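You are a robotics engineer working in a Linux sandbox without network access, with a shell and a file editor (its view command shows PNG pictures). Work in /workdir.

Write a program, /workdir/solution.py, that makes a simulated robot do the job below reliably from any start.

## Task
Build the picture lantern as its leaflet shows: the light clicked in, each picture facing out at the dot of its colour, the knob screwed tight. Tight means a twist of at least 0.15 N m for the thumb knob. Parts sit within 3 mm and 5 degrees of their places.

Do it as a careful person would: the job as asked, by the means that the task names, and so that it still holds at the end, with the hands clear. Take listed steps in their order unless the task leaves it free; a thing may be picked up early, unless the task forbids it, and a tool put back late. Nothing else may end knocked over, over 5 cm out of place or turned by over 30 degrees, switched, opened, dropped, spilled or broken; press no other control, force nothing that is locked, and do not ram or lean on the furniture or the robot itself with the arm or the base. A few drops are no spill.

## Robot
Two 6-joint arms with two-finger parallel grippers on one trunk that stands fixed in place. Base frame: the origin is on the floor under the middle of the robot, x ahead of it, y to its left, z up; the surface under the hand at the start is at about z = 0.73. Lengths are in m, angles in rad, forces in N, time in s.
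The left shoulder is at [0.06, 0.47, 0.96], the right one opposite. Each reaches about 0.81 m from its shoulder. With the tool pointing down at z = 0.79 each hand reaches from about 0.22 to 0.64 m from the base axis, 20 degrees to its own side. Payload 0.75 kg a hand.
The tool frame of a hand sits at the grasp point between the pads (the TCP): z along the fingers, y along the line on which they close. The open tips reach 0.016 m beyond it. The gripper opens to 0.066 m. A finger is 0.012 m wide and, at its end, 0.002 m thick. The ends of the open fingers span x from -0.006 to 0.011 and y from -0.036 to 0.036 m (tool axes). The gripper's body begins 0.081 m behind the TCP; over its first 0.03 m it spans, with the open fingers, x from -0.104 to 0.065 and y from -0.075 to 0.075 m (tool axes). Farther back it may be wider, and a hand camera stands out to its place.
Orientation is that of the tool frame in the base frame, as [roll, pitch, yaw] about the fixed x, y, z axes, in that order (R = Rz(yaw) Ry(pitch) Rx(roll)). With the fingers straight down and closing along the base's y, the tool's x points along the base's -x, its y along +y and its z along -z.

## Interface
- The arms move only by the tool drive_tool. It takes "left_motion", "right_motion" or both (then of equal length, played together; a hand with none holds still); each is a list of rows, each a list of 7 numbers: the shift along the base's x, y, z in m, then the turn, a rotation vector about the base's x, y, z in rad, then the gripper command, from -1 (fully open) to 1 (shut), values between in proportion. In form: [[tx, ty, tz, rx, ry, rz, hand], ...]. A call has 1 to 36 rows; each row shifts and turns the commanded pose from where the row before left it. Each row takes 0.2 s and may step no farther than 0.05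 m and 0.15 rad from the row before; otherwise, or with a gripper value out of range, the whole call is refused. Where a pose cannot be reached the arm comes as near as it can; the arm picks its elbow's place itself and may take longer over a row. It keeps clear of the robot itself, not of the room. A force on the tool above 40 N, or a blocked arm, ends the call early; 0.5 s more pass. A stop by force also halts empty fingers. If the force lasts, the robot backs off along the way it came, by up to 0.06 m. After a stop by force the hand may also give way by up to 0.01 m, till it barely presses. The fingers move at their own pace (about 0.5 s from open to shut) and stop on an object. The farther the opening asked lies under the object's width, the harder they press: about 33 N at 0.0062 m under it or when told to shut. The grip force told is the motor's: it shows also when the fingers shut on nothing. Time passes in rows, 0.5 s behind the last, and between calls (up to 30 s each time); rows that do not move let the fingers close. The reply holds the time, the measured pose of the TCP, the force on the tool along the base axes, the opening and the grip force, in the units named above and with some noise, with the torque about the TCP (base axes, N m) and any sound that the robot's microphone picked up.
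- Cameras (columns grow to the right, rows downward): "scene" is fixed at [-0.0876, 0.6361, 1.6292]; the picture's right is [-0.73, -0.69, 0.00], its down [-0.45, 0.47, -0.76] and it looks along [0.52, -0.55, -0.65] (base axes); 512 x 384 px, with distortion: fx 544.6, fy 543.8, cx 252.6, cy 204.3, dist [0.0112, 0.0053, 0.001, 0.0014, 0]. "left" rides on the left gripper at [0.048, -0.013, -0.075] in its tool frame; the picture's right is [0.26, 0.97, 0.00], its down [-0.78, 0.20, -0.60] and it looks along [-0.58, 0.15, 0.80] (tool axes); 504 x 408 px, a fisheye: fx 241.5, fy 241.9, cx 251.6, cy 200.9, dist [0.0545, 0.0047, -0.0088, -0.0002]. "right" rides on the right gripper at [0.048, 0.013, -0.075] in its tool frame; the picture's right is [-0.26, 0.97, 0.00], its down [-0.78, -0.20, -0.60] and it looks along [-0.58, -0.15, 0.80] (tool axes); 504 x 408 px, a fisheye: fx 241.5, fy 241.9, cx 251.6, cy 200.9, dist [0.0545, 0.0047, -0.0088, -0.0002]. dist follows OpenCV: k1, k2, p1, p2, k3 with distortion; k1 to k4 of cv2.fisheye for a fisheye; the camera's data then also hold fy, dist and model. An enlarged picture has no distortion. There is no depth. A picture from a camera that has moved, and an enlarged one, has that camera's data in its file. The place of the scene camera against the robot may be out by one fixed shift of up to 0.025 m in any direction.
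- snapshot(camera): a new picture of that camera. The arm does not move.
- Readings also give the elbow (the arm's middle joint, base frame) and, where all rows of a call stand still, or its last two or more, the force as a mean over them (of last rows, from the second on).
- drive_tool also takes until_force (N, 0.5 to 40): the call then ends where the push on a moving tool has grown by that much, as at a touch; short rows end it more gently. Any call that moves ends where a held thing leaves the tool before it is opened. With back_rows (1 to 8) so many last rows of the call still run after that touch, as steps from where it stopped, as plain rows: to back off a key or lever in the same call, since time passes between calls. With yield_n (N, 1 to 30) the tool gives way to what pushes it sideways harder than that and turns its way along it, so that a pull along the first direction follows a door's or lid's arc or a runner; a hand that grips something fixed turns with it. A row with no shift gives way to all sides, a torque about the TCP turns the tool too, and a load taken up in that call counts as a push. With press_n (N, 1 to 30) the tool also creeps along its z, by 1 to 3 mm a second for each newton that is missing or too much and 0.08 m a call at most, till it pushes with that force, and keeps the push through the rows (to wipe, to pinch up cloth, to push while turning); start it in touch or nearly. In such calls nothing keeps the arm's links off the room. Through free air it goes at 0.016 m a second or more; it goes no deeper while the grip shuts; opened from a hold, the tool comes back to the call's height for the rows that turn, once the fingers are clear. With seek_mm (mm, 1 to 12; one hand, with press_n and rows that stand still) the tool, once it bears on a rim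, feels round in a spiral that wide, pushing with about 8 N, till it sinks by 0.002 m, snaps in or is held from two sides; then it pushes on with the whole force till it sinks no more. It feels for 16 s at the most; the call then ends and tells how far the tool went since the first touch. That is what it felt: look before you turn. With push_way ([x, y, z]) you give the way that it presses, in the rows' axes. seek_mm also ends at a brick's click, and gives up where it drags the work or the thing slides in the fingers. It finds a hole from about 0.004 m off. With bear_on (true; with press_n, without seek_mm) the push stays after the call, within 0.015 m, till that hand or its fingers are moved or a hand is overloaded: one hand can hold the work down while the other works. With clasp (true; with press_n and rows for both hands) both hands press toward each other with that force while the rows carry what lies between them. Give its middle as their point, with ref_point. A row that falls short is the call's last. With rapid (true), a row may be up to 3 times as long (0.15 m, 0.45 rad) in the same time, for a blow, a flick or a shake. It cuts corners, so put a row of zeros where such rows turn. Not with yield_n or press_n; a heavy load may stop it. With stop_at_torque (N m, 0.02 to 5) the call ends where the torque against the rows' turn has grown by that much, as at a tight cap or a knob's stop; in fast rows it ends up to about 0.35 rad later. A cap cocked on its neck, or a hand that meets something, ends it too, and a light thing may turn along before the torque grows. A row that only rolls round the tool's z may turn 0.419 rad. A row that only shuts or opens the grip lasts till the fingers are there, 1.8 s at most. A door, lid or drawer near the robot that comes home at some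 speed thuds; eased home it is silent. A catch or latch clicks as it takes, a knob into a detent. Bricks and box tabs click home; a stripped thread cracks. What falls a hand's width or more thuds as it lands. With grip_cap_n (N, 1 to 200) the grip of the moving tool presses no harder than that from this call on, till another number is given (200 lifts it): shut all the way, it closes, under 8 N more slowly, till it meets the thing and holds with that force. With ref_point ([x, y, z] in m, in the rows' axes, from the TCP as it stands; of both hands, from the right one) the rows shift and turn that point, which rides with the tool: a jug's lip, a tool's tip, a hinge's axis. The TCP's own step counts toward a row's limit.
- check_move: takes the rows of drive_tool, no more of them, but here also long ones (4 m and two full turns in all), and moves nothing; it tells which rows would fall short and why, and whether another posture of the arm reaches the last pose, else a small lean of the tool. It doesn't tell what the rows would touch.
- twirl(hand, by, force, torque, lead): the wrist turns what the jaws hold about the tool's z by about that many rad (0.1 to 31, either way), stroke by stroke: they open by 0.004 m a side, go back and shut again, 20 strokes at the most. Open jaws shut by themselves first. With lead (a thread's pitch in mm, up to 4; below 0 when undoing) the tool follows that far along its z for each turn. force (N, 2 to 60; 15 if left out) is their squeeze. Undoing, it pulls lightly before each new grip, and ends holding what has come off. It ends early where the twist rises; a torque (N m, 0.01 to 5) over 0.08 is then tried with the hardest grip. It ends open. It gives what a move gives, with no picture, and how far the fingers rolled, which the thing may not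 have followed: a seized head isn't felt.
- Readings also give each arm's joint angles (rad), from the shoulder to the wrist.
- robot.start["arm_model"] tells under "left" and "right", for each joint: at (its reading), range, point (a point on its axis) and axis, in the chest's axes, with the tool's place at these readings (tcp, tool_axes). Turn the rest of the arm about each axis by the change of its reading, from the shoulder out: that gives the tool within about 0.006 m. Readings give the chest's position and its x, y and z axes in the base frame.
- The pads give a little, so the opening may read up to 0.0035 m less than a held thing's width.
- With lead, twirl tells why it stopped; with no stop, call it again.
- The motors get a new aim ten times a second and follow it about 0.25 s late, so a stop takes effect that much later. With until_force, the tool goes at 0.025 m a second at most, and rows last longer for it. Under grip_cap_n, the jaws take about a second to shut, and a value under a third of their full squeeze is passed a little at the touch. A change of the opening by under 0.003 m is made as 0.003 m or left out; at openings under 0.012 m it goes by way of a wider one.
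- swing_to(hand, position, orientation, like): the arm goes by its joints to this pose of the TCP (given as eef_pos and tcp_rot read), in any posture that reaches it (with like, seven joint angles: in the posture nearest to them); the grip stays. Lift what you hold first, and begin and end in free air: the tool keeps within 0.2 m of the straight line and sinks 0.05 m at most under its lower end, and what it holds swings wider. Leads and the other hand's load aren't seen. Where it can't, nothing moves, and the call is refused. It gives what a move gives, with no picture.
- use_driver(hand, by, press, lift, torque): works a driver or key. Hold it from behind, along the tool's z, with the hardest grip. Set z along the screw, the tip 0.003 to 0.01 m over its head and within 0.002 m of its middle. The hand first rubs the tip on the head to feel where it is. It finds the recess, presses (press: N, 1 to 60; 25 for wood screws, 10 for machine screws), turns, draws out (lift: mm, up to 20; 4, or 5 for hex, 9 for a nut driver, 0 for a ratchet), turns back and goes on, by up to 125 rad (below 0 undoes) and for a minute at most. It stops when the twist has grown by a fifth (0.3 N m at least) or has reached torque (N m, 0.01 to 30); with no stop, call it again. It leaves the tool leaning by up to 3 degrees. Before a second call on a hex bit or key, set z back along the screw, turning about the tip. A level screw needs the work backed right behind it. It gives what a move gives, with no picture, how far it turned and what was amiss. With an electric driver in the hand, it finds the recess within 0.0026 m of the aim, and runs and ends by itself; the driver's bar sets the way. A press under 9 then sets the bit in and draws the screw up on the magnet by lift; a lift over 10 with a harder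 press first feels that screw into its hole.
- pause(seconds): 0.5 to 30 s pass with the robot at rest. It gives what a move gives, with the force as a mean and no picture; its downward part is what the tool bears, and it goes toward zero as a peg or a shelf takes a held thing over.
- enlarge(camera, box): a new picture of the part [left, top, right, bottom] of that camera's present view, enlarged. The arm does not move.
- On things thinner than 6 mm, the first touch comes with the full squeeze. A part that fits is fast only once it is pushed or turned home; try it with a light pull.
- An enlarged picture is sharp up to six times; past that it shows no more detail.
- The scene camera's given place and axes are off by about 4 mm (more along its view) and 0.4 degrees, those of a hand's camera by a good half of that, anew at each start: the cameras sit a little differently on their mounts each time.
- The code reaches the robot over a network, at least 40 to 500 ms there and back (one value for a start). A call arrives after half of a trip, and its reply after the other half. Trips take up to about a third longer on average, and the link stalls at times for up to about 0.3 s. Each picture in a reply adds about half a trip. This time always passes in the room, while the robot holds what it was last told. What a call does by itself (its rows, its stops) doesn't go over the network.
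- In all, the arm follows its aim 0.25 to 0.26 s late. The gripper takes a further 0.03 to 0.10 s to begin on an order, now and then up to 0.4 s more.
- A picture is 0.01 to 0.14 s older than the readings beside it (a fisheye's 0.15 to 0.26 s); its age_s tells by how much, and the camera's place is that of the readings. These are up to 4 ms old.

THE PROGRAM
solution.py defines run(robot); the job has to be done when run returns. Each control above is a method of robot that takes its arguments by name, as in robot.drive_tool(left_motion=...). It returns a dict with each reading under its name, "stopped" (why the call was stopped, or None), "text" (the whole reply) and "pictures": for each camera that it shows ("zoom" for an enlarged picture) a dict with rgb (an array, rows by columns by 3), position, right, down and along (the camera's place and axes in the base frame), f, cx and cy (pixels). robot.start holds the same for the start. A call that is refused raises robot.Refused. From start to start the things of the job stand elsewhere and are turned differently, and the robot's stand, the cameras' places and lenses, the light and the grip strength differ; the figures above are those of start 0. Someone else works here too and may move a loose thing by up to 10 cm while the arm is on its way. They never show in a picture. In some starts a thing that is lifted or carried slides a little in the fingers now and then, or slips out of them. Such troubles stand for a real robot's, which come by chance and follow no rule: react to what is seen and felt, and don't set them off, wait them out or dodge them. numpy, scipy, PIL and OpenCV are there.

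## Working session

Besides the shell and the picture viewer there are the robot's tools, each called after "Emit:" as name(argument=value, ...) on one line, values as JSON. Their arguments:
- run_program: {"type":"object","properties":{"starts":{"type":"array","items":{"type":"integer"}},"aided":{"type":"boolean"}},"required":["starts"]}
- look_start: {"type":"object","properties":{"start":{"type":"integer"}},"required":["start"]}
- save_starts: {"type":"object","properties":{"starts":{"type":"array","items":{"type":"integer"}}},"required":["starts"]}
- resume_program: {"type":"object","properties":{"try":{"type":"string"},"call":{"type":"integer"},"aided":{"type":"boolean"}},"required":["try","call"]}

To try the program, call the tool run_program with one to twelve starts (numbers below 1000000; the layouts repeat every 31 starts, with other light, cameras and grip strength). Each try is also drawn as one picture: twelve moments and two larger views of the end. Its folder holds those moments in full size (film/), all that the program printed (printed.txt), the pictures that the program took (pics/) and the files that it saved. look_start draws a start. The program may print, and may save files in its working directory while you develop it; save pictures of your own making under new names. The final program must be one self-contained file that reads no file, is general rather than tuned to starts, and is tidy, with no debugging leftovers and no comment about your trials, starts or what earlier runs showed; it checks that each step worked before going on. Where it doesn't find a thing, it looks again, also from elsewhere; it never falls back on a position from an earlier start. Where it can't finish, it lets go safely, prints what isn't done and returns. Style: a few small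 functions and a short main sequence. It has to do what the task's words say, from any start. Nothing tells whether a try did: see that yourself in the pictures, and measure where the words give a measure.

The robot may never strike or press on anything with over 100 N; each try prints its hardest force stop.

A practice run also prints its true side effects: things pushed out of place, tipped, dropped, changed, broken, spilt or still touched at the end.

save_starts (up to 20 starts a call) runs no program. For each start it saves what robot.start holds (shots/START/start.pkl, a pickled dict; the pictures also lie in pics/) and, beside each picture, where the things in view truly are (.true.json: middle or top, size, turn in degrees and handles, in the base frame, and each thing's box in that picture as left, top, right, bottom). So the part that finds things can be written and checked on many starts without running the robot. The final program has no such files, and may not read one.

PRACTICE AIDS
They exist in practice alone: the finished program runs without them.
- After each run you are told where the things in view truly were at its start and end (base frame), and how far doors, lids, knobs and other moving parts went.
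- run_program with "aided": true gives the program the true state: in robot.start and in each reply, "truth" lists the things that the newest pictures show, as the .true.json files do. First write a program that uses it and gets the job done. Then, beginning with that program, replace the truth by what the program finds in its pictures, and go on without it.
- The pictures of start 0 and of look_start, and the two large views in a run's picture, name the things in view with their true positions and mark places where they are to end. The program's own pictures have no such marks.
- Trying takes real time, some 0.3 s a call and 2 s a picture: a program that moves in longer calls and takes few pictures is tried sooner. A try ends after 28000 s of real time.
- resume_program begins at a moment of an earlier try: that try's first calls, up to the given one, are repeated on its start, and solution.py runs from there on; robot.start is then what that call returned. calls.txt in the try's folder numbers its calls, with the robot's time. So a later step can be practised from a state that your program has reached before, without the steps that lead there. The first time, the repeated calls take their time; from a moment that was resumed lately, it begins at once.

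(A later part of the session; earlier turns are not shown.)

View /workdir/tmp/a.png

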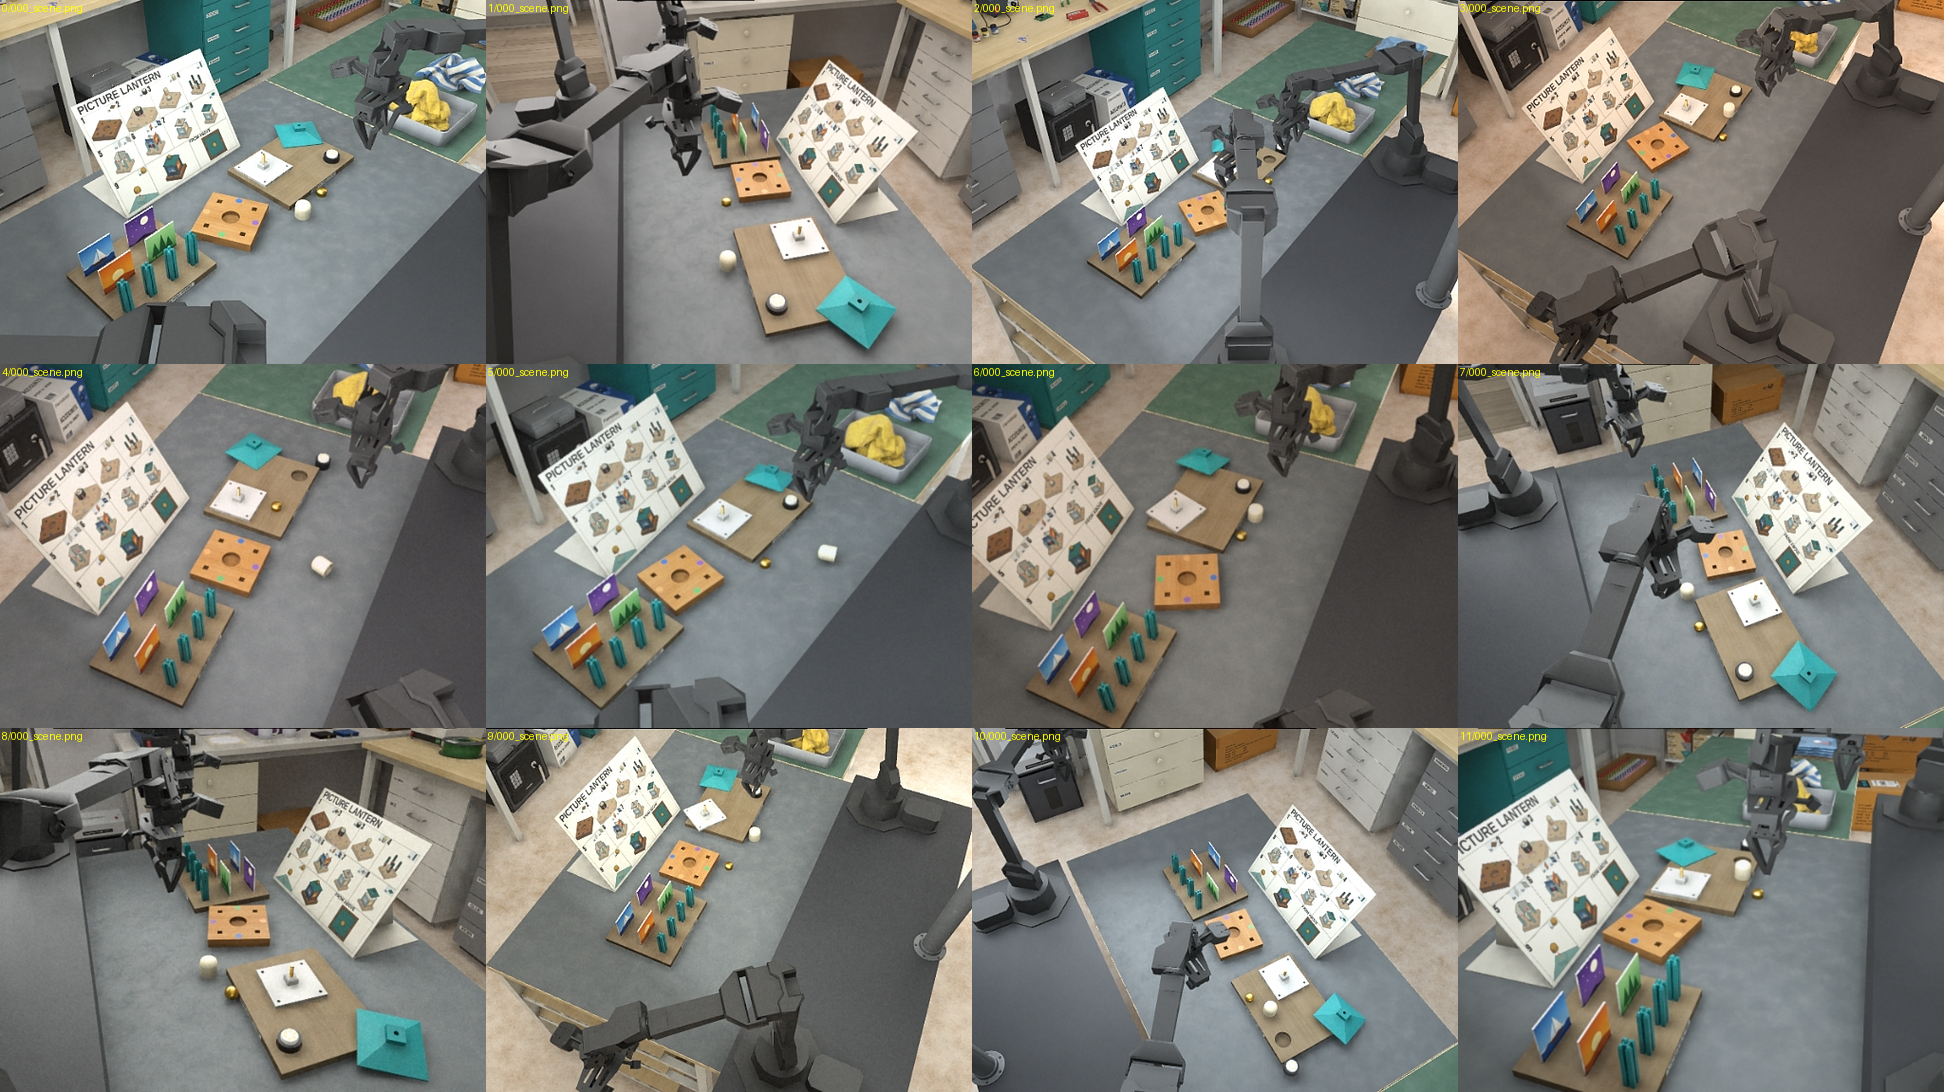

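View /workdir/tmp/b.png

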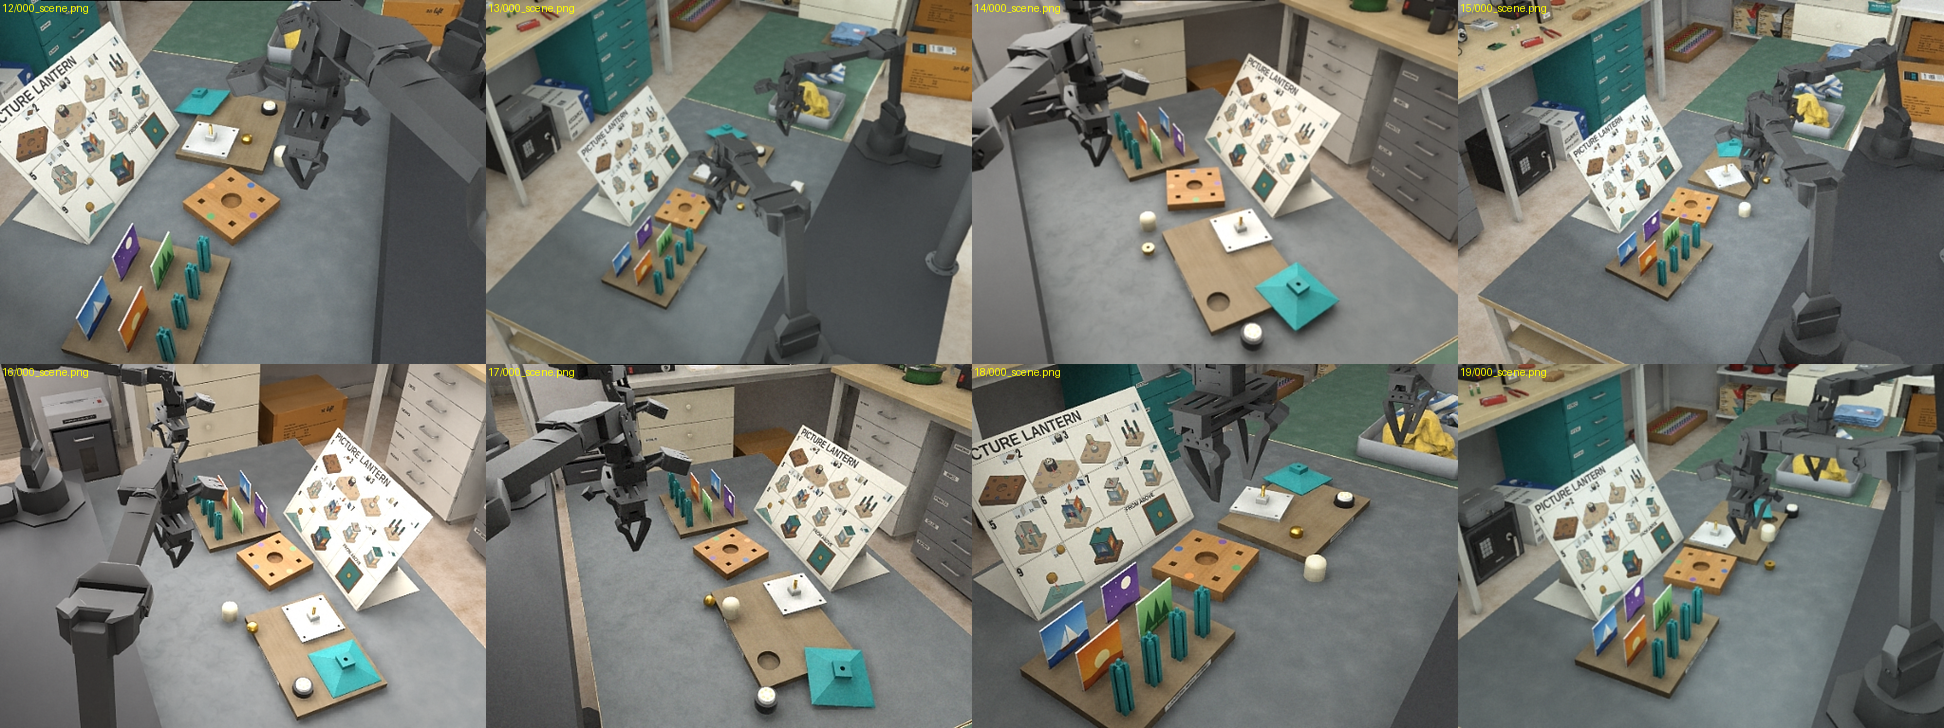

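```bash
cd /workdir; cat > tools/t2.py <<'E'
import json,pickle,numpy as np
for i in range(20):
    T={}
    for c in ('left','right','scene'):
        for t in json.load(open(f'shots/{i}/pics/000_{c}.true.json'))['things']: T[t['name']]=t
    print(i, [(t['name'],t['tilt'],t['foot_top_z']) for t in T.values() if t['tilt']!=0 or t['name'] in('light globe','thumb knob','light module')], set(k for t in T.values() for k in t)-{'name','centre','size','yaw','tilt','foot_top_z','box'})
    s=pickle.load(open(f'shots/{i}/start.pkl','rb'))
    from scipy.spatial.transform import Rotation as R
    for h in('left','right'):
        p=s['pictures'][h]; Rt=R.from_euler('xyz',s[h+'_tcp_rot']).as_matrix()
        print('    ',h,np.round(Rt.T@(p['position']-s[h+'_eef_pos']),4),np.round(Rt.T@p['along'],3),np.round(Rt.T@p['right'],3),p['f'],p['cx'],p['cy'],p.get('dist'),p['rgb'].shape, s['arm_model'][h]['point'][1])
E
python3 tools/t2.py; python3 -c "
import cv2,scipy,numpy;print(cv2.__version__,scipy.__version__,numpy.__version__)"; python3 -c "import matplotlib" ; python3 -c "import torch"; python3 -c "import mujoco"; python3 -c "import sklearn"; which gcc g++ cc
```

```text
0 [('light globe', 0, [0.73, 0.773]), ('light module', 0, [0.735, 0.769]), ('thumb knob', 0, [0.73, 0.749])] set()
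     left [ 0.048  -0.0131 -0.0753] [-0.578  0.155  0.801] [ 0.256  0.967 -0.002] 241.5 251.6 200.9 [ 0.0545  0.0047 -0.0088 -0.0002] (408, 504, 3) [0.06, 0.47, 0.0]
     right [ 0.0476  0.0126 -0.0753] [-0.578 -0.151  0.802] [-0.254  0.967 -0.001] 241.5 251.6 200.9 [ 0.0545  0.0047 -0.0088 -0.0002] (408, 504, 3) [0.06, -0.47, 0.0]
1 [('light globe', 0, [0.73, 0.773]), ('light module', 0, [0.735, 0.769]), ('thumb knob', 0, [0.73, 0.749])] set()
     left [ 0.0469 -0.0124 -0.0752] [-0.578  0.154  0.802] [ 0.256  0.967 -0.001] 241.5 251.6 200.9 [ 0.0545  0.0047 -0.0088 -0.0002] (408, 504, 3) [0.06, 0.47, 0.0]
     right [ 0.0481  0.0125 -0.0754] [-0.578 -0.153  0.802] [-0.257  0.967 -0.   ] 241.5 251.6 200.9 [ 0.0545  0.0047 -0.0088 -0.0002] (408, 504, 3) [0.06, -0.47, 0.0]
2 [('light globe', 0, [0.73, 0.773]), ('lantern roof', 11, [0.73, 0.795]), ('light module', 0, [0.73, 0.764]), ('thumb knob', 0, [0.73, 0.749])] set()
     left [ 0.049  -0.013  -0.0752] [-0.576  0.155  0.803] [ 0.258  0.966 -0.001] 241.5 251.6 200.9 [ 0.0545  0.0047 -0.0088 -0.0002] (408, 504, 3) [0.06, 0.47, 0.0]
     right [ 0.0473  0.0127 -0.0756] [-0.576 -0.152  0.803] [-0.256  0.967 -0.001] 241.5 251.6 200.9 [ 0.0545  0.0047 -0.0088 -0.0002] (408, 504, 3) [0.06, -0.47, 0.0]
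3 [('light globe', 0, [0.747, 0.79]), ('light module', 0, [0.735, 0.769]), ('thumb knob', 0, [0.73, 0.749])] set()
     left [ 0.0481 -0.0117 -0.0752] [-0.578  0.153  0.802] [0.257 0.966 0.001] 241.5 251.6 200.9 [ 0.0545  0.0047 -0.0088 -0.0002] (408, 504, 3) [0.06, 0.47, 0.0]
     right [ 0.0476  0.0122 -0.0753] [-0.578 -0.152  0.802] [-0.255  0.967  0.   ] 241.5 251.6 200.9 [ 0.0545  0.0047 -0.0088 -0.0002] (408, 504, 3) [0.06, -0.47, 0.0]
4 [('light globe', 90, [0.725, 0.774]), ('light module', 0, [0.73, 0.764]), ('thumb knob', 0, [0.747, 0.766])] set()
     left [ 0.0483 -0.0134 -0.0752] [-0.577  0.154  0.802] [ 0.257  0.967 -0.001] 241.5 251.6 200.9 [ 0.0545  0.0047 -0.0088 -0.0002] (408, 504, 3) [0.06, 0.47, 0.0]
     right [ 0.0479  0.0131 -0.0751] [-0.577 -0.152  0.802] [-0.255  0.967 -0.   ] 241.5 251.6 200.9 [ 0.0545  0.0047 -0.0088 -0.0002] (408, 504, 3) [0.06, -0.47, 0.0]
5 [('light globe', 90, [0.728, 0.771]), ('lantern roof', 12, [0.73, 0.792]), ('light module', 0, [0.735, 0.769]), ('thumb knob', 0, [0.73, 0.749])] set()
     left [ 0.0475 -0.012  -0.0754] [-0.579  0.152  0.801] [0.255 0.967 0.   ] 241.5 251.6 200.9 [ 0.0545  0.0047 -0.0088 -0.0002] (408, 504, 3) [0.06, 0.47, 0.0]
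     right [ 0.0474  0.0122 -0.0759] [-0.577 -0.153  0.802] [-0.257  0.966 -0.001] 241.5 251.6 200.9 [ 0.0545  0.0047 -0.0088 -0.0002] (408, 504, 3) [0.06, -0.47, 0.0]
6 [('light globe', 0, [0.73, 0.773]), ('lantern roof', 12, [0.73, 0.792]), ('light module', 0, [0.735, 0.769]), ('thumb knob', 0, [0.73, 0.749])] set()
     left [ 0.0482 -0.012  -0.0751] [-0.577  0.155  0.802] [ 0.257  0.966 -0.002] 241.5 251.6 200.9 [ 0.0545  0.0047 -0.0088 -0.0002] (408, 504, 3) [0.06, 0.47, 0.0]
     right [ 0.0475  0.0125 -0.0754] [-0.578 -0.151  0.802] [-0.256  0.967 -0.002] 241.5 251.6 200.9 [ 0.0545  0.0047 -0.0088 -0.0002] (408, 504, 3) [0.06, -0.47, 0.0]
7 [('light globe', 0, [0.73, 0.773]), ('lantern roof', 12, [0.73, 0.796]), ('light module', 0, [0.735, 0.769]), ('thumb knob', 0, [0.73, 0.749])] set()
     left [ 0.0476 -0.0137 -0.0753] [-0.576  0.153  0.803] [0.256 0.967 0.   ] 241.5 251.6 200.9 [ 0.0545  0.0047 -0.0088 -0.0002] (408, 504, 3) [0.06, 0.47, 0.0]
     right [ 0.0477  0.0132 -0.0757] [-0.576 -0.152  0.803] [-0.257  0.967 -0.001] 241.5 251.6 200.9 [ 0.0545  0.0047 -0.0088 -0.0002] (408, 504, 3) [0.06, -0.47, 0.0]
8 [('light globe', 0, [0.73, 0.773]), ('lantern roof', 10, [0.73, 0.794]), ('light module', 0, [0.735, 0.769]), ('thumb knob', 44, [0.726, 0.765])] set()
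     left [ 0.048  -0.0139 -0.0753] [-0.577  0.151  0.803] [0.256 0.967 0.002] 241.5 251.6 200.9 [ 0.0545  0.0047 -0.0088 -0.0002] (408, 504, 3) [0.06, 0.47, 0.0]
     right [ 0.0474  0.0131 -0.0753] [-0.576 -0.156  0.803] [-0.257  0.966  0.003] 241.5 251.6 200.9 [ 0.0545  0.0047 -0.0088 -0.0002] (408, 504, 3) [0.06, -0.47, 0.0]
9 [('light globe', 0, [0.73, 0.773]), ('light module', 0, [0.735, 0.769]), ('thumb knob', 0, [0.73, 0.749])] set()
     left [ 0.0474 -0.0133 -0.0749] [-0.577  0.154  0.802] [ 0.256  0.967 -0.002] 241.5 251.6 200.9 [ 0.0545  0.0047 -0.0088 -0.0002] (408, 504, 3) [0.06, 0.47, 0.0]
     right [ 0.0477  0.0127 -0.0754] [-0.577 -0.152  0.803] [-0.257  0.966 -0.002] 241.5 251.6 200.9 [ 0.0545  0.0047 -0.0088 -0.0002] (408, 504, 3) [0.06, -0.47, 0.0]
10 [('light globe', 0, [0.747, 0.79]), ('lantern roof', 12, [0.73, 0.794]), ('light module', 0, [0.73, 0.764]), ('thumb knob', 0, [0.747, 0.766])] set()
     left [ 0.048  -0.0133 -0.0753] [-0.576  0.153  0.803] [ 0.255  0.967 -0.001] 241.5 251.6 200.9 [ 0.0545  0.0047 -0.0088 -0.0002] (408, 504, 3) [0.06, 0.47, 0.0]
     right [ 0.0479  0.013  -0.0753] [-0.577 -0.152  0.802] [-0.255  0.967 -0.001] 241.5 251.6 200.9 [ 0.0545  0.0047 -0.0088 -0.0002] (408, 504, 3) [0.06, -0.47, 0.0]
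11 [('light globe', 0, [0.747, 0.79]), ('light module', 0, [0.73, 0.764]), ('thumb knob', 0, [0.73, 0.749])] set()
     left [ 0.0472 -0.013  -0.0752] [-0.578  0.152  0.802] [0.256 0.967 0.001] 241.5 251.6 200.9 [ 0.0545  0.0047 -0.0088 -0.0002] (408, 504, 3) [0.06, 0.47, 0.0]
     right [ 0.048   0.0127 -0.0751] [-0.578 -0.153  0.801] [-0.256  0.967  0.   ] 241.5 251.6 200.9 [ 0.0545  0.0047 -0.0088 -0.0002] (408, 504, 3) [0.06, -0.47, 0.0]
12 [('light globe', 0, [0.73, 0.773]), ('lantern roof', 12, [0.73, 0.793]), ('light module', 0, [0.735, 0.769]), ('thumb knob', 0, [0.747, 0.766])] set()
     left [ 0.0471 -0.0117 -0.0753] [-0.577  0.153  0.803] [ 0.255  0.967 -0.001] 241.5 251.6 200.9 [ 0.0545  0.0047 -0.0088 -0.0002] (408, 504, 3) [0.06, 0.47, 0.0]
     right [ 0.0478  0.0123 -0.0755] [-0.576 -0.152  0.803] [-0.258  0.966 -0.002] 241.5 251.6 200.9 [ 0.0545  0.0047 -0.0088 -0.0002] (408, 504, 3) [0.06, -0.47, 0.0]
13 [('light globe', 90, [0.722, 0.776]), ('lantern roof', 11, [0.73, 0.795]), ('light module', 0, [0.735, 0.769]), ('thumb knob', 0, [0.73, 0.749])] set()
     left [ 0.0487 -0.0124 -0.0749] [-0.577  0.155  0.802] [ 0.258  0.966 -0.001] 241.5 251.6 200.9 [ 0.0545  0.0047 -0.0088 -0.0002] (408, 504, 3) [0.06, 0.47, 0.0]
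     right [ 0.0476  0.0125 -0.0754] [-0.577 -0.151  0.803] [-0.254  0.967 -0.001] 241.5 251.6 200.9 [ 0.0545  0.0047 -0.0088 -0.0002] (408, 504, 3) [0.06, -0.47, 0.0]
14 [('light globe', 0, [0.73, 0.773]), ('light module', 0, [0.73, 0.764]), ('thumb knob', 180, [0.73, 0.749])] set()
     left [ 0.0481 -0.0132 -0.0751] [-0.577  0.152  0.803] [0.257 0.966 0.001] 241.5 251.6 200.9 [ 0.0545  0.0047 -0.0088 -0.0002] (408, 504, 3) [0.06, 0.47, 0.0]
     right [ 0.0475  0.0125 -0.0754] [-0.578 -0.153  0.801] [-0.255  0.967  0.001] 241.5 251.6 200.9 [ 0.0545  0.0047 -0.0088 -0.0002] (408, 504, 3) [0.06, -0.47, 0.0]
15 [('light globe', 0, [0.73, 0.773]), ('light module', 0, [0.735, 0.769]), ('thumb knob', 0, [0.73, 0.749])] set()
     left [ 0.0481 -0.0121 -0.0752] [-0.576  0.152  0.803] [ 0.255  0.967 -0.   ] 241.5 251.6 200.9 [ 0.0545  0.0047 -0.0088 -0.0002] (408, 504, 3) [0.06, 0.47, 0.0]
     right [ 0.0475  0.0123 -0.0753] [-0.577 -0.153  0.802] [-0.255  0.967  0.   ] 241.5 251.6 200.9 [ 0.0545  0.0047 -0.0088 -0.0002] (408, 504, 3) [0.06, -0.47, 0.0]
16 [('light globe', 0, [0.73, 0.773]), ('light module', 0, [0.735, 0.769]), ('thumb knob', 0, [0.747, 0.766])] set()
     left [ 0.0482 -0.0123 -0.0751] [-0.578  0.151  0.802] [0.254 0.967 0.001] 241.5 251.6 200.9 [ 0.0545  0.0047 -0.0088 -0.0002] (408, 504, 3) [0.06, 0.47, 0.0]
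     right [ 0.0473  0.0128 -0.0751] [-0.577 -0.155  0.802] [-0.259  0.966  0.001] 241.5 251.6 200.9 [ 0.0545  0.0047 -0.0088 -0.0002] (408, 504, 3) [0.06, -0.47, 0.0]
17 [('light globe', 0, [0.747, 0.79]), ('lantern roof', 9, [0.73, 0.789]), ('light module', 0, [0.73, 0.764]), ('thumb knob', 47, [0.726, 0.766])] set()
     left [ 0.0472 -0.0132 -0.0751] [-0.576  0.153  0.803] [0.257 0.966 0.   ] 241.5 251.6 200.9 [ 0.0545  0.0047 -0.0088 -0.0002] (408, 504, 3) [0.06, 0.47, 0.0]
     right [ 0.0478  0.0127 -0.0756] [-0.575 -0.154  0.804] [-0.257  0.966  0.001] 241.5 251.6 200.9 [ 0.0545  0.0047 -0.0088 -0.0002] (408, 504, 3) [0.06, -0.47, 0.0]
18 [('light globe', 0, [0.73, 0.773]), ('light module', 0, [0.735, 0.769]), ('thumb knob', 0, [0.747, 0.766])] set()
     left [ 0.0468 -0.0119 -0.0755] [-0.576  0.152  0.803] [ 0.255  0.967 -0.   ] 241.5 251.6 200.9 [ 0.0545  0.0047 -0.0088 -0.0002] (408, 504, 3) [0.06, 0.47, 0.0]
     right [ 0.048   0.012  -0.0754] [-0.575 -0.152  0.804] [-0.256  0.967 -0.   ] 241.5 251.6 200.9 [ 0.0545  0.0047 -0.0088 -0.0002] (408, 504, 3) [0.06, -0.47, 0.0]
19 [('light globe', 0, [0.747, 0.79]), ('light module', 0, [0.73, 0.764]), ('thumb knob', 180, [0.73, 0.749])] set()
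     left [ 0.0471 -0.0136 -0.0753] [-0.575  0.153  0.804] [ 0.255  0.967 -0.001] 241.5 251.6 200.9 [ 0.0545  0.0047 -0.0088 -0.0002] (408, 504, 3) [0.06, 0.47, 0.0]
     right [ 0.0481  0.0129 -0.0756] [-0.576 -0.153  0.803] [-0.258  0.966 -0.   ] 241.5 251.6 200.9 [ 0.0545  0.0047 -0.0088 -0.0002] (408, 504, 3) [0.06, -0.47, 0.0]
4.12.0 1.16.1 2.3.5Traceback (most recent call last):
  File "<string>", line 1, in <module>
    import matplotlib
ModuleNotFoundError: No module named 'matplotlib'
Traceback (most recent call last):
  File "<string>", line 1, in <module>
    import torch
ModuleNotFoundError: No module named 'torch'
Traceback (most recent call last):
  File "<string>", line 1, in <module>
    import sklearn
ModuleNotFoundError: No module named 'sklearn'
which: no gcc in (/usr/local/sbin:/usr/local/bin:/usr/sbin:/usr/bin:/sbin:/bin)
which: no g++ in (/usr/local/sbin:/usr/local/bin:/usr/sbin:/usr/bin:/sbin:/bin)
which: no cc in (/usr/local/sbin:/usr/local/bin:/usr/sbin:/usr/bin:/sbin:/bin)
```

View /workdir/runs/001_start0/film.png

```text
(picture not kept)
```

```bash
cd /workdir; cat > solution.py <<'E'
import numpy as np, pickle, time, os
from scipy.spatial.transform import Rotation as Rot
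def run(robot):
    print(os.getcwd(), os.listdir('.'), [m for m in dir(robot) if not m.startswith('_')])
    def show(tag,r,h='right'):
        print(tag, r['t'], r[h+'_eef_pos'], r[h+'_tcp_rot'], r[h+'_ft_force'], r[h+'_width'], r['stopped'], list(r.get('pictures',{})), round(time.time()-t0,2))
    t0=time.time()
    show('s',robot.start)
    def mv(rows,**k):
        r=robot.drive_tool(right_motion=rows,**k); show(str(np.round(np.sum(rows,0)[:6],4)),r); return r
    r=mv([[0,0,0,0,0,0,-1]])
    print(r['text']); print(list(r))
    r=mv([[0,0,0,0,0,0,-1]])
    r=mv([[0.025,0,-0.025,0,0,0,-1]]*4)
    r=mv([[0,0,0,0,0,0,-1]])
    for k in range(8): mv([[0.001,0,0,0,0,0,-1]])
    for k in range(10): mv([[-0.001,0,0,0,0,0,-1]])
    for k in range(8): mv([[0,0.001,0,0,0,0,-1]])
    for k in range(10): mv([[0,-0.001,0,0,0,0,-1]])
    for k in range(8): mv([[0,0,0.001,0,0,0,-1]])
    for k in range(10): mv([[0,0,-0.001,0,0,0,-1]])
    r=robot.snapshot(camera='right'); show('snap',r) if 't' in r else print(r['text'],list(r))
    print(time.time()-t0)
    r=robot.check_move(right_motion=[[0.3,0.1,-0.1,0,0,0,-1]]); print(r['text'], list(r))
    r=robot.swing_to(hand='right',position=[0.45,-0.2,0.9],orientation=[np.pi,0,np.pi]); show('swing',r); print(r['text'])
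    r=mv([[0,0,0,0,0,0,-1]])
    r=robot.snapshot(camera='right')
    r=robot.pause(seconds=1); print(r['text'])
    print(time.time()-t0)
E
```

```text
(no output)
```

Emit:
run_program(starts=[0])

```text
start 0: the program ran to its end; ended at 78 s after 64 calls; force stops 0; side effects: none; picture: runs/003_start0/film.png
truly, at the start (base frame, m): lantern base middle [0.574, -0.013, 0.743], turned 24.0 degrees; corner post middle [0.54, 0.325, 0.79], turned -90.0 degrees; corner post middle [0.54, 0.265, 0.79], turned -90.0 degrees; corner post middle [0.54, 0.205, 0.79], turned -90.0 degrees; corner post middle [0.54, 0.145, 0.79], turned -90.0 degrees; blue picture panel middle [0.683, 0.295, 0.779], turned -90.0 degrees; orange picture panel middle [0.61, 0.295, 0.779], turned -90.0 degrees; green picture panel middle [0.61, 0.175, 0.779], turned -90.0 degrees; purple picture panel middle [0.683, 0.175, 0.779], turned -90.0 degrees; light globe middle [0.467, -0.161, 0.751], turned 161.0 degrees; ceiling plate middle [0.65, -0.22, 0.772], turned -90.0 degrees; lantern roof middle [0.683, -0.416, 0.764], turned 143.0 degrees; light module middle [0.54, -0.385, 0.752], turned 180.0 degrees; thumb knob middle [0.48, -0.259, 0.739], turned -82.0 degrees
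truly, at the end (base frame, m): lantern base middle [0.574, -0.013, 0.743], turned 24.0 degrees; corner post middle [0.54, 0.325, 0.79], turned -90.0 degrees; corner post middle [0.54, 0.265, 0.79], turned -90.0 degrees; corner post middle [0.54, 0.205, 0.79], turned -90.0 degrees; corner post middle [0.54, 0.145, 0.79], turned -90.0 degrees; blue picture panel middle [0.683, 0.295, 0.779], turned -90.0 degrees; orange picture panel middle [0.61, 0.295, 0.779], turned -90.0 degrees; green picture panel middle [0.61, 0.175, 0.779], turned -90.0 degrees; purple picture panel middle [0.683, 0.175, 0.779], turned -90.0 degrees; light globe middle [0.467, -0.161, 0.751], turned 161.0 degrees; ceiling plate middle [0.65, -0.22, 0.772], turned -90.0 degrees; lantern roof middle [0.683, -0.416, 0.764], turned 143.0 degrees; light module middle [0.54, -0.385, 0.752], turned 180.0 degrees; thumb knob middle [0.48, -0.259, 0.739], turned -82.0 degrees; lantern roof board middle [0.61, -0.295, 0.738], turned -90.0 degrees; lantern leaflet middle [0.875, -0.057, 0.863], turned -89.0 degrees
[] 38.05
[ 0.     0.    -0.001  0.     0.     0.   ] 67.8 [0.4106, -0.1635, 0.9457] [-3.124, -0.02, -3.136] [2.6, 2.8, 1.1] 0.066 None [] 38.71
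[ 0.     0.    -0.001  0.     0.     0.   ] 68.9 [0.4104, -0.1636, 0.9442] [-3.124, -0.02, -3.136] [4.3, 3.2, 1.6] 0.066 None [] 39.33
[ 0.     0.    -0.001  0.     0.     0.   ] 70.1 [0.4103, -0.1637, 0.944] [-3.124, -0.02, -3.136] [1.9, 2.6, 0.5] 0.066 None [] 39.98
[ 0.     0.    -0.001  0.     0.     0.   ] 71.3 [0.4107, -0.1634, 0.944] [-3.125, -0.018, -3.136] [2.7, 2.5, 0.5] 0.066 None [] 40.81
taken ['stopped', 'text', 'taken', 'pictures']
41.811829566955566
right hand would fall short: row 1 (row 1: the arm is stretched; short by 0.196 m and 0.0 rad; no clear posture reaches the last pose from here) ['stopped', 'text', 'right hand would fall short', 'pictures']
swing 73.9 [0.4492, -0.2006, 0.8965] [-3.134, -0.008, 3.138] [0.5, 0.2, 2.2] 0.066 None [] 43.15
t: 73.9
left_eef_pos: [0.3311, 0.7108, 1.042]
left_tcp_rot: [-3.12, -0.024, 3.141]
left_ft_force: [0.7, 0.0, -0.1]
left_moment: [0.0, -0.03, 0.01]
left_width: 0.066
left_finger_force: 0.2
left_joint angles: [-0.726, 0.033, 0.0, 1.592, -0.002, 1.548, -0.724]
left_elbow: [0.1119, 0.5159, 1.2579]
right_eef_pos: [0.4492, -0.2006, 0.8965]
right_tcp_rot: [-3.134, -0.008, 3.138]
right_ft_force: [0.5, 0.2, 2.2]
right_moment: [-0.07, 0.02, -0.01]
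right_width: 0.066
right_finger_force: 0.1
right_joint angles: [0.606, 0.487, 0.0, 1.428, 0.0, 1.239, 0.607]
right_elbow: [0.219, -0.36, 1.1968]
chest position: [-0.0001, -0.0001, 0.96]
chest axes: [[1.0, 0.0, 0.0], [0.0, 1.0, 0.0], [0.0, 0.0, 1.0]]
[0 0 0 0 0 0] 75.1 [0.4489, -0.2009, 0.8955] [-3.134, -0.008, 3.14] [1.3, 1.5, 0.8] 0.066 None [] 43.89
t: 77.9
left_eef_pos: [0.3311, 0.7108, 1.042]
left_tcp_rot: [-3.12, -0.024, 3.141]
left_ft_force: [-0.4, 0.0, 0.6]
left_mean force: [-0.01, -0.12, -0.3]
left_moment: [-0.02, -0.02, 0.01]
left_width: 0.066
left_finger_force: 0.0
left_joint angles: [-0.726, 0.033, 0.0, 1.592, -0.002, 1.548, -0.724]
left_elbow: [0.1119, 0.5159, 1.2579]
right_eef_pos: [0.4486, -0.2008, 0.8947]
right_tcp_rot: [-3.134, -0.01, 3.14]
right_ft_force: [1.1, 0.6, 1.8]
right_mean force: [0.87, 0.82, 1.68]
right_moment: [-0.07, 0.05, -0.03]
right_width: 0.066
right_finger_force: 0.0
right_joint angles: [0.606, 0.489, 0.0, 1.431, 0.0, 1.236, 0.606]
right_elbow: [0.219, -0.36, 1.1968]
chest position: [-0.0001, -0.0001, 0.96]
chest axes: [[1.0, 0.0, 0.0], [0.0, 1.0, 0.0], [0.0, 0.0, 1.0]]
46.09625267982483
```

```bash
cd /workdir; cat runs/002_start0/printed.txt; ls runs/002_start0/pics | wc -l; head -20 runs/002_start0/calls.txt
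```

```text
0cat: runs/002_start0/printed.txt: No such file or directory
ls: cannot access 'runs/002_start0/pics': No such file or directory
head: cannot open 'runs/002_start0/calls.txt' for reading: No such file or directory
```

```bash
cd /workdir; ls runs; cat runs/003_start0/printed.txt | head -90; ls runs/003_start0/pics | wc -l; head -8 runs/003_start0/calls.txt
```

```text
001_start0
003_start0
/workdir/runs/003_start0 ['.link', 'solution.py', 'printed.txt', 'pics'] ['Refused', 'start']
s 0.0 [0.3142, -0.1622, 1.0483] [-3.126, -0.014, -3.14] [0.4, 0.1, 0.1] 0.066 None ['scene', 'right', 'left'] 0.0
[0 0 0 0 0 0] 1.0 [0.3136, -0.1628, 1.0483] [-3.122, -0.016, -3.14] [-1.8, -1.9, -1.3] 0.066 None [] 0.56
t: 1.0
left_eef_pos: [0.3307, 0.7107, 1.0418]
left_tcp_rot: [-3.12, -0.024, -3.14]
left_ft_force: [-1.4, -1.0, -0.6]
left_mean force: [-1.11, -0.47, -0.88]
left_moment: [0.01, -0.06, 0.01]
left_width: 0.066
left_finger_force: 0.1
left_joint angles: [-0.726, 0.031, 0.0, 1.595, -0.002, 1.546, -0.724]
left_elbow: [0.1119, 0.5159, 1.2579]
right_eef_pos: [0.3136, -0.1628, 1.0483]
right_tcp_rot: [-3.122, -0.016, -3.14]
right_ft_force: [-1.8, -1.9, -1.3]
right_mean force: [-1.91, -2.52, -1.51]
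right_moment: [0.09, 0.01, 0.02]
right_width: 0.066
right_finger_force: 0.0
right_joint angles: [0.88, 0.148, 0.0, 1.421, 0.0, 1.597, 0.876]
right_elbow: [0.1261, -0.3901, 1.2478]
right joints allow a turn about the tool's z of: [2.094, -3.84]
chest position: [-0.0001, -0.0001, 0.96]
chest axes: [[1.0, 0.0, 0.0], [0.0, 1.0, 0.0], [0.0, 0.0, 1.0]]
['stopped', 'text', 't', 'left_eef_pos', 'left_tcp_rot', 'left_ft_force', 'left_mean force', 'left_moment', 'left_width', 'left_finger_force', 'left_joint angles', 'left_elbow', 'right_eef_pos', 'right_tcp_rot', 'right_ft_force', 'right_mean force', 'right_moment', 'right_width', 'right_finger_force', 'right_joint angles', 'right_elbow', "right joints allow a turn about the tool's z of", 'chest position', 'chest axes', 'pictures']
[0 0 0 0 0 0] 2.2 [0.3136, -0.1628, 1.0484] [-3.122, -0.016, -3.14] [-2.6, -2.0, -0.4] 0.066 None [] 1.2
[ 0.1  0.  -0.1  0.   0.   0. ] 4.0 [0.4087, -0.165, 0.9478] [-3.12, -0.023, -3.14] [-4.8, -3.8, -1.4] 0.066 None [] 2.2
[0 0 0 0 0 0] 5.2 [0.4098, -0.1642, 0.9477] [-3.126, -0.018, -3.138] [-3.9, -2.7, -0.6] 0.066 None [] 2.82
[0.001 0.    0.    0.    0.    0.   ] 6.4 [0.41, -0.1641, 0.9475] [-3.126, -0.018, -3.136] [-4.8, -3.8, 0.1] 0.066 None [] 3.65
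[0.001 0.    0.    0.    0.    0.   ] 7.7 [0.4114, -0.1635, 0.9472] [-3.126, -0.017, -3.134] [-6.0, -3.7, -1.8] 0.066 None [] 4.31
[0.001 0.    0.    0.    0.    0.   ] 8.9 [0.4123, -0.1632, 0.9468] [-3.126, -0.017, -3.134] [-5.9, -4.5, -0.9] 0.066 None [] 4.99
[0.001 0.    0.    0.    0.    0.   ] 10.1 [0.413, -0.1632, 0.9469] [-3.126, -0.017, -3.134] [-4.8, -3.6, -0.8] 0.066 None [] 5.69
[0.001 0.    0.    0.    0.    0.   ] 11.4 [0.4139, -0.1629, 0.9465] [-3.126, -0.017, -3.134] [-5.2, -4.1, -1.2] 0.066 None [] 6.38
[0.001 0.    0.    0.    0.    0.   ] 12.6 [0.4146, -0.1633, 0.9464] [-3.126, -0.017, -3.134] [-4.7, -4.4, -0.4] 0.066 None [] 7.24
[0.001 0.    0.    0.    0.    0.   ] 13.9 [0.4158, -0.1629, 0.9465] [-3.126, -0.017, -3.134] [-6.0, -4.3, -1.8] 0.066 None [] 7.95
[0.001 0.    0.    0.    0.    0.   ] 15.2 [0.4173, -0.1625, 0.9466] [-3.126, -0.017, -3.134] [-6.4, -5.3, -2.2] 0.066 None [] 8.66
[-0.001  0.     0.     0.     0.     0.   ] 16.4 [0.4177, -0.1627, 0.9466] [-3.126, -0.017, -3.134] [-3.4, -2.3, -0.2] 0.066 None [] 9.34
[-0.001  0.     0.     0.     0.     0.   ] 17.6 [0.4179, -0.1629, 0.9465] [-3.126, -0.016, -3.134] [-1.2, 0.0, -0.2] 0.066 None [] 10.03
[-0.001  0.     0.     0.     0.     0.   ] 18.8 [0.4179, -0.1629, 0.9465] [-3.126, -0.016, -3.134] [0.3, -0.4, 0.4] 0.066 None [] 10.91
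[-0.001  0.     0.     0.     0.     0.   ] 20.0 [0.4182, -0.1627, 0.9461] [-3.128, -0.014, -3.135] [3.1, 2.6, 1.6] 0.066 None [] 11.62
[-0.001  0.     0.     0.     0.     0.   ] 21.2 [0.418, -0.1629, 0.9459] [-3.128, -0.016, -3.135] [3.3, 1.6, 1.3] 0.066 None [] 12.3
[-0.001  0.     0.     0.     0.     0.   ] 22.4 [0.417, -0.1635, 0.9441] [-3.126, -0.019, -3.136] [4.3, 2.9, 0.1] 0.066 None [] 12.98
[-0.001  0.     0.     0.     0.     0.   ] 23.6 [0.416, -0.1645, 0.9419] [-3.123, -0.021, -3.136] [5.8, 4.8, 0.4] 0.066 None [] 13.65
[-0.001  0.     0.     0.     0.     0.   ] 24.9 [0.4156, -0.1647, 0.9417] [-3.122, -0.023, -3.138] [5.5, 3.3, 1.1] 0.066 None [] 14.53
[-0.001  0.     0.     0.     0.     0.   ] 26.1 [0.4149, -0.165, 0.941] [-3.121, -0.023, -3.138] [5.2, 5.1, 0.2] 0.066 None [] 15.19
[-0.001  0.     0.     0.     0.     0.   ] 27.3 [0.4137, -0.1643, 0.941] [-3.121, -0.024, -3.138] [5.7, 5.0, -0.1] 0.066 None [] 15.88
[0.    0.001 0.    0.    0.    0.   ] 28.5 [0.4135, -0.1643, 0.941] [-3.121, -0.024, -3.138] [5.4, 3.3, 0.2] 0.066 None [] 16.55
[0.    0.001 0.    0.    0.    0.   ] 29.7 [0.4126, -0.1632, 0.9412] [-3.121, -0.024, -3.138] [2.9, 0.5, -0.3] 0.066 None [] 17.25
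[0.    0.001 0.    0.    0.    0.   ] 31.0 [0.4122, -0.1631, 0.9414] [-3.119, -0.024, -3.138] [1.2, -0.3, -1.2] 0.066 None [] 18.16
[0.    0.001 0.    0.    0.    0.   ] 32.3 [0.4118, -0.163, 0.9417] [-3.119, -0.024, -3.138] [0.4, 0.4, -2.0] 0.066 None [] 18.82
[0.    0.001 0.    0.    0.    0.   ] 33.5 [0.4106, -0.1615, 0.9419] [-3.119, -0.024, -3.138] [-2.0, -2.1, -2.3] 0.066 None [] 19.48
[0.    0.001 0.    0.    0.    0.   ] 34.8 [0.411, -0.1604, 0.9431] [-3.121, -0.023, -3.138] [-3.5, -3.8, -1.4] 0.066 None [] 20.15
[0.    0.001 0.    0.    0.    0.   ] 36.0 [0.411, -0.1596, 0.9446] [-3.122, -0.021, -3.138] [-3.7, -4.6, -1.6] 0.066 None [] 21.02
[0.    0.001 0.    0.    0.    0.   ] 37.2 [0.4111, -0.1588, 0.9459] [-3.124, -0.019, -3.138] [-3.7, -5.0, -1.7] 0.066 None [] 21.68
[ 0.    -0.001  0.     0.     0.     0.   ] 38.4 [0.4112, -0.1584, 0.946] [-3.124, -0.019, -3.138] [-0.5, -1.0, 0.8] 0.066 None [] 22.37
[ 0.    -0.001  0.     0.     0.     0.   ] 39.6 [0.4114, -0.1582, 0.9463] [-3.126, -0.017, -3.138] [1.6, 0.3, 0.7] 0.066 None [] 23.0
[ 0.    -0.001  0.     0.     0.     0.   ] 40.8 [0.4116, -0.158, 0.9462] [-3.126, -0.016, -3.138] [2.8, 1.5, 1.1] 0.066 None [] 23.65
[ 0.    -0.001  0.     0.     0.     0.   ] 42.1 [0.4114, -0.1581, 0.9461] [-3.126, -0.017, -3.138] [3.9, 2.7, 1.9] 0.066 None [] 24.51
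[ 0.    -0.001  0.     0.     0.     0.   ] 43.3 [0.4113, -0.1582, 0.946] [-3.126, -0.017, -3.138] [3.7, 3.8, 0.7] 0.066 None [] 25.15
[ 0.    -0.001  0.     0.     0.     0.   ] 44.5 [0.4104, -0.1588, 0.9444] [-3.124, -0.019, -3.136] [4.2, 4.7, 0.0] 0.066 None [] 25.76
[ 0.    -0.001  0.     0.     0.     0.   ] 45.7 [0.4104, -0.159, 0.9443] [-3.122, -0.021, -3.134] [5.2, 5.1, -0.1] 0.066 None [] 26.4
[ 0.    -0.001  0.     0.     0.     0.   ] 46.9 [0.4096, -0.1602, 0.9426] [-3.121, -0.022, -3.136] [5.7, 5.8, 0.1] 0.066 None [] 27.08
[ 0.    -0.001  0.     0.     0.     0.   ] 48.1 [0.4106, -0.1612, 0.9422] [-3.121, -0.022, -3.136] [6.1, 5.0, 0.8] 0.066 None [] 27.91
[ 0.    -0.001  0.     0.     0.     0.   ] 49.3 [0.4099, -0.1625, 0.9414] [-3.121, -0.024, -3.136] [6.1, 5.3, 0.5] 0.066 None [] 28.51
[0.    0.    0.001 0.    0.    0.   ] 50.5 [0.4097, -0.1628, 0.9414] [-3.119, -0.024, -3.136] [3.8, 3.6, -0.8] 0.066 None [] 29.14
[0.    0.    0.001 0.    0.    0.   ] 51.7 [0.4097, -0.1629, 0.9416] [-3.119, -0.024, -3.136] [3.8, 4.0, -1.4] 0.066 None [] 29.75
[0.    0.    0.001 0.    0.    0.   ] 53.0 [0.4095, -0.1634, 0.9415] [-3.117, -0.026, -3.136] [2.8, 2.8, -1.6] 0.066 None [] 30.39
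[0.    0.    0.001 0.    0.    0.   ] 54.1 [0.4095, -0.1635, 0.9418] [-3.117, -0.026, -3.136] [2.4, 3.3, -1.3] 0.066 None [] 31.2
[0.    0.    0.001 0.    0.    0.   ] 55.3 [0.4083, -0.1645, 0.9421] [-3.113, -0.031, -3.137] [-0.2, 0.8, -2.6] 0.066 None [] 31.82
[0.    0.    0.001 0.    0.    0.   ] 56.6 [0.4079, -0.165, 0.943] [-3.112, -0.033, -3.137] [1.0, 0.7, -3.0] 0.066 None [] 32.44
[0.    0.    0.001 0.    0.    0.   ] 57.7 [0.4076, -0.1653, 0.9434] [-3.11, -0.035, -3.136] [-0.2, -0.3, -2.6] 0.066 None [] 33.06
[0.    0.    0.001 0.    0.    0.   ] 59.0 [0.4076, -0.1656, 0.9442] [-3.11, -0.037, -3.136] [-0.6, 0.1, -3.4] 0.066 None [] 33.7
[ 0.     0.    -0.001  0.     0.     0.   ] 60.3 [0.4077, -0.1655, 0.9448] [-3.11, -0.035, -3.137] [-0.8, -0.3, -2.3] 0.066 None [] 34.59
[ 0.     0.    -0.001  0.     0.     0.   ] 61.5 [0.408, -0.1653, 0.9452] [-3.112, -0.033, -3.136] [1.0, 0.9, -1.1] 0.066 None [] 35.21
[ 0.     0.    -0.001  0.     0.     0.   ] 62.8 [0.409, -0.1648, 0.9458] [-3.115, -0.03, -3.136] [0.7, 2.0, -1.1] 0.066 None [] 35.86
[ 0.     0.    -0.001  0.     0.     0.   ] 64.1 [0.4095, -0.1641, 0.9457] [-3.119, -0.026, -3.136] [2.2, 2.2, -0.4] 0.066 None [] 36.54
[ 0.     0.    -0.001  0.     0.     0.   ] 65.3 [0.4104, -0.1636, 0.9458] [-3.122, -0.021, -3.136] [5.0, 4.0, 0.5] 0.066 None [] 37.4
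[ 0.     0.    -0.001  0.     0.     0.   ] 66.5 [0.4106, -0.1635, 0.9458] [-3.124, -0.021, -3.136] [2.9, 2.9, 1.6] 0.066 None [] 38.05
[ 0.     0.    -0.001  0.     0.     0.   ] 67.8 [0.4106, -0.1635, 0.9457] [-3.124, -0.02, -3.136] [2.6, 2.8, 1.1] 0.066 None [] 38.71
[ 0.     0.    -0.001  0.     0.     0.   ] 68.9 [0.4104, -0.1636, 0.9442] [-3.124, -0.02, -3.136] [4.3, 3.2, 1.6] 0.066 None [] 39.33
[ 0.     0.    -0.001  0.     0.     0.   ] 70.1 [0.4103, -0.1637, 0.944] [-3.124, -0.02, -3.136] [1.9, 2.6, 0.5] 0.066 None [] 39.98
[ 0.     0.    -0.001  0.     0.     0.   ] 71.3 [0.4107, -0.1634, 0.944] [-3.125, -0.018, -3.136] [2.7, 2.5, 0.5] 0.066 None [] 40.81
taken ['stopped', 'text', 'taken', 'pictures']
41.811829566955566
right hand would fall short: row 1 (row 1: the arm is stretched; short by 0.196 m and 0.0 rad; no clear posture reaches the last pose from here) ['stopped', 'text', 'right hand would fall short', 'pictures']
swing 73.9 [0.4492, -0.2006, 0.8965] [-3.134, -0.008, 3.138] [0.5, 0.2, 2.2] 0.066 None [] 43.15
t: 73.9
left_eef_pos: [0.3311, 0.7108, 1.042]
left_tcp_rot: [-3.12, -0.024, 3.141]
10
1 1.0 s drive_tool
2 2.2 s drive_tool
3 4.0 s drive_tool
4 5.2 s drive_tool
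5 6.4 s drive_tool
6 7.7 s drive_tool
7 8.9 s drive_tool
8 10.1 s drive_tool
```

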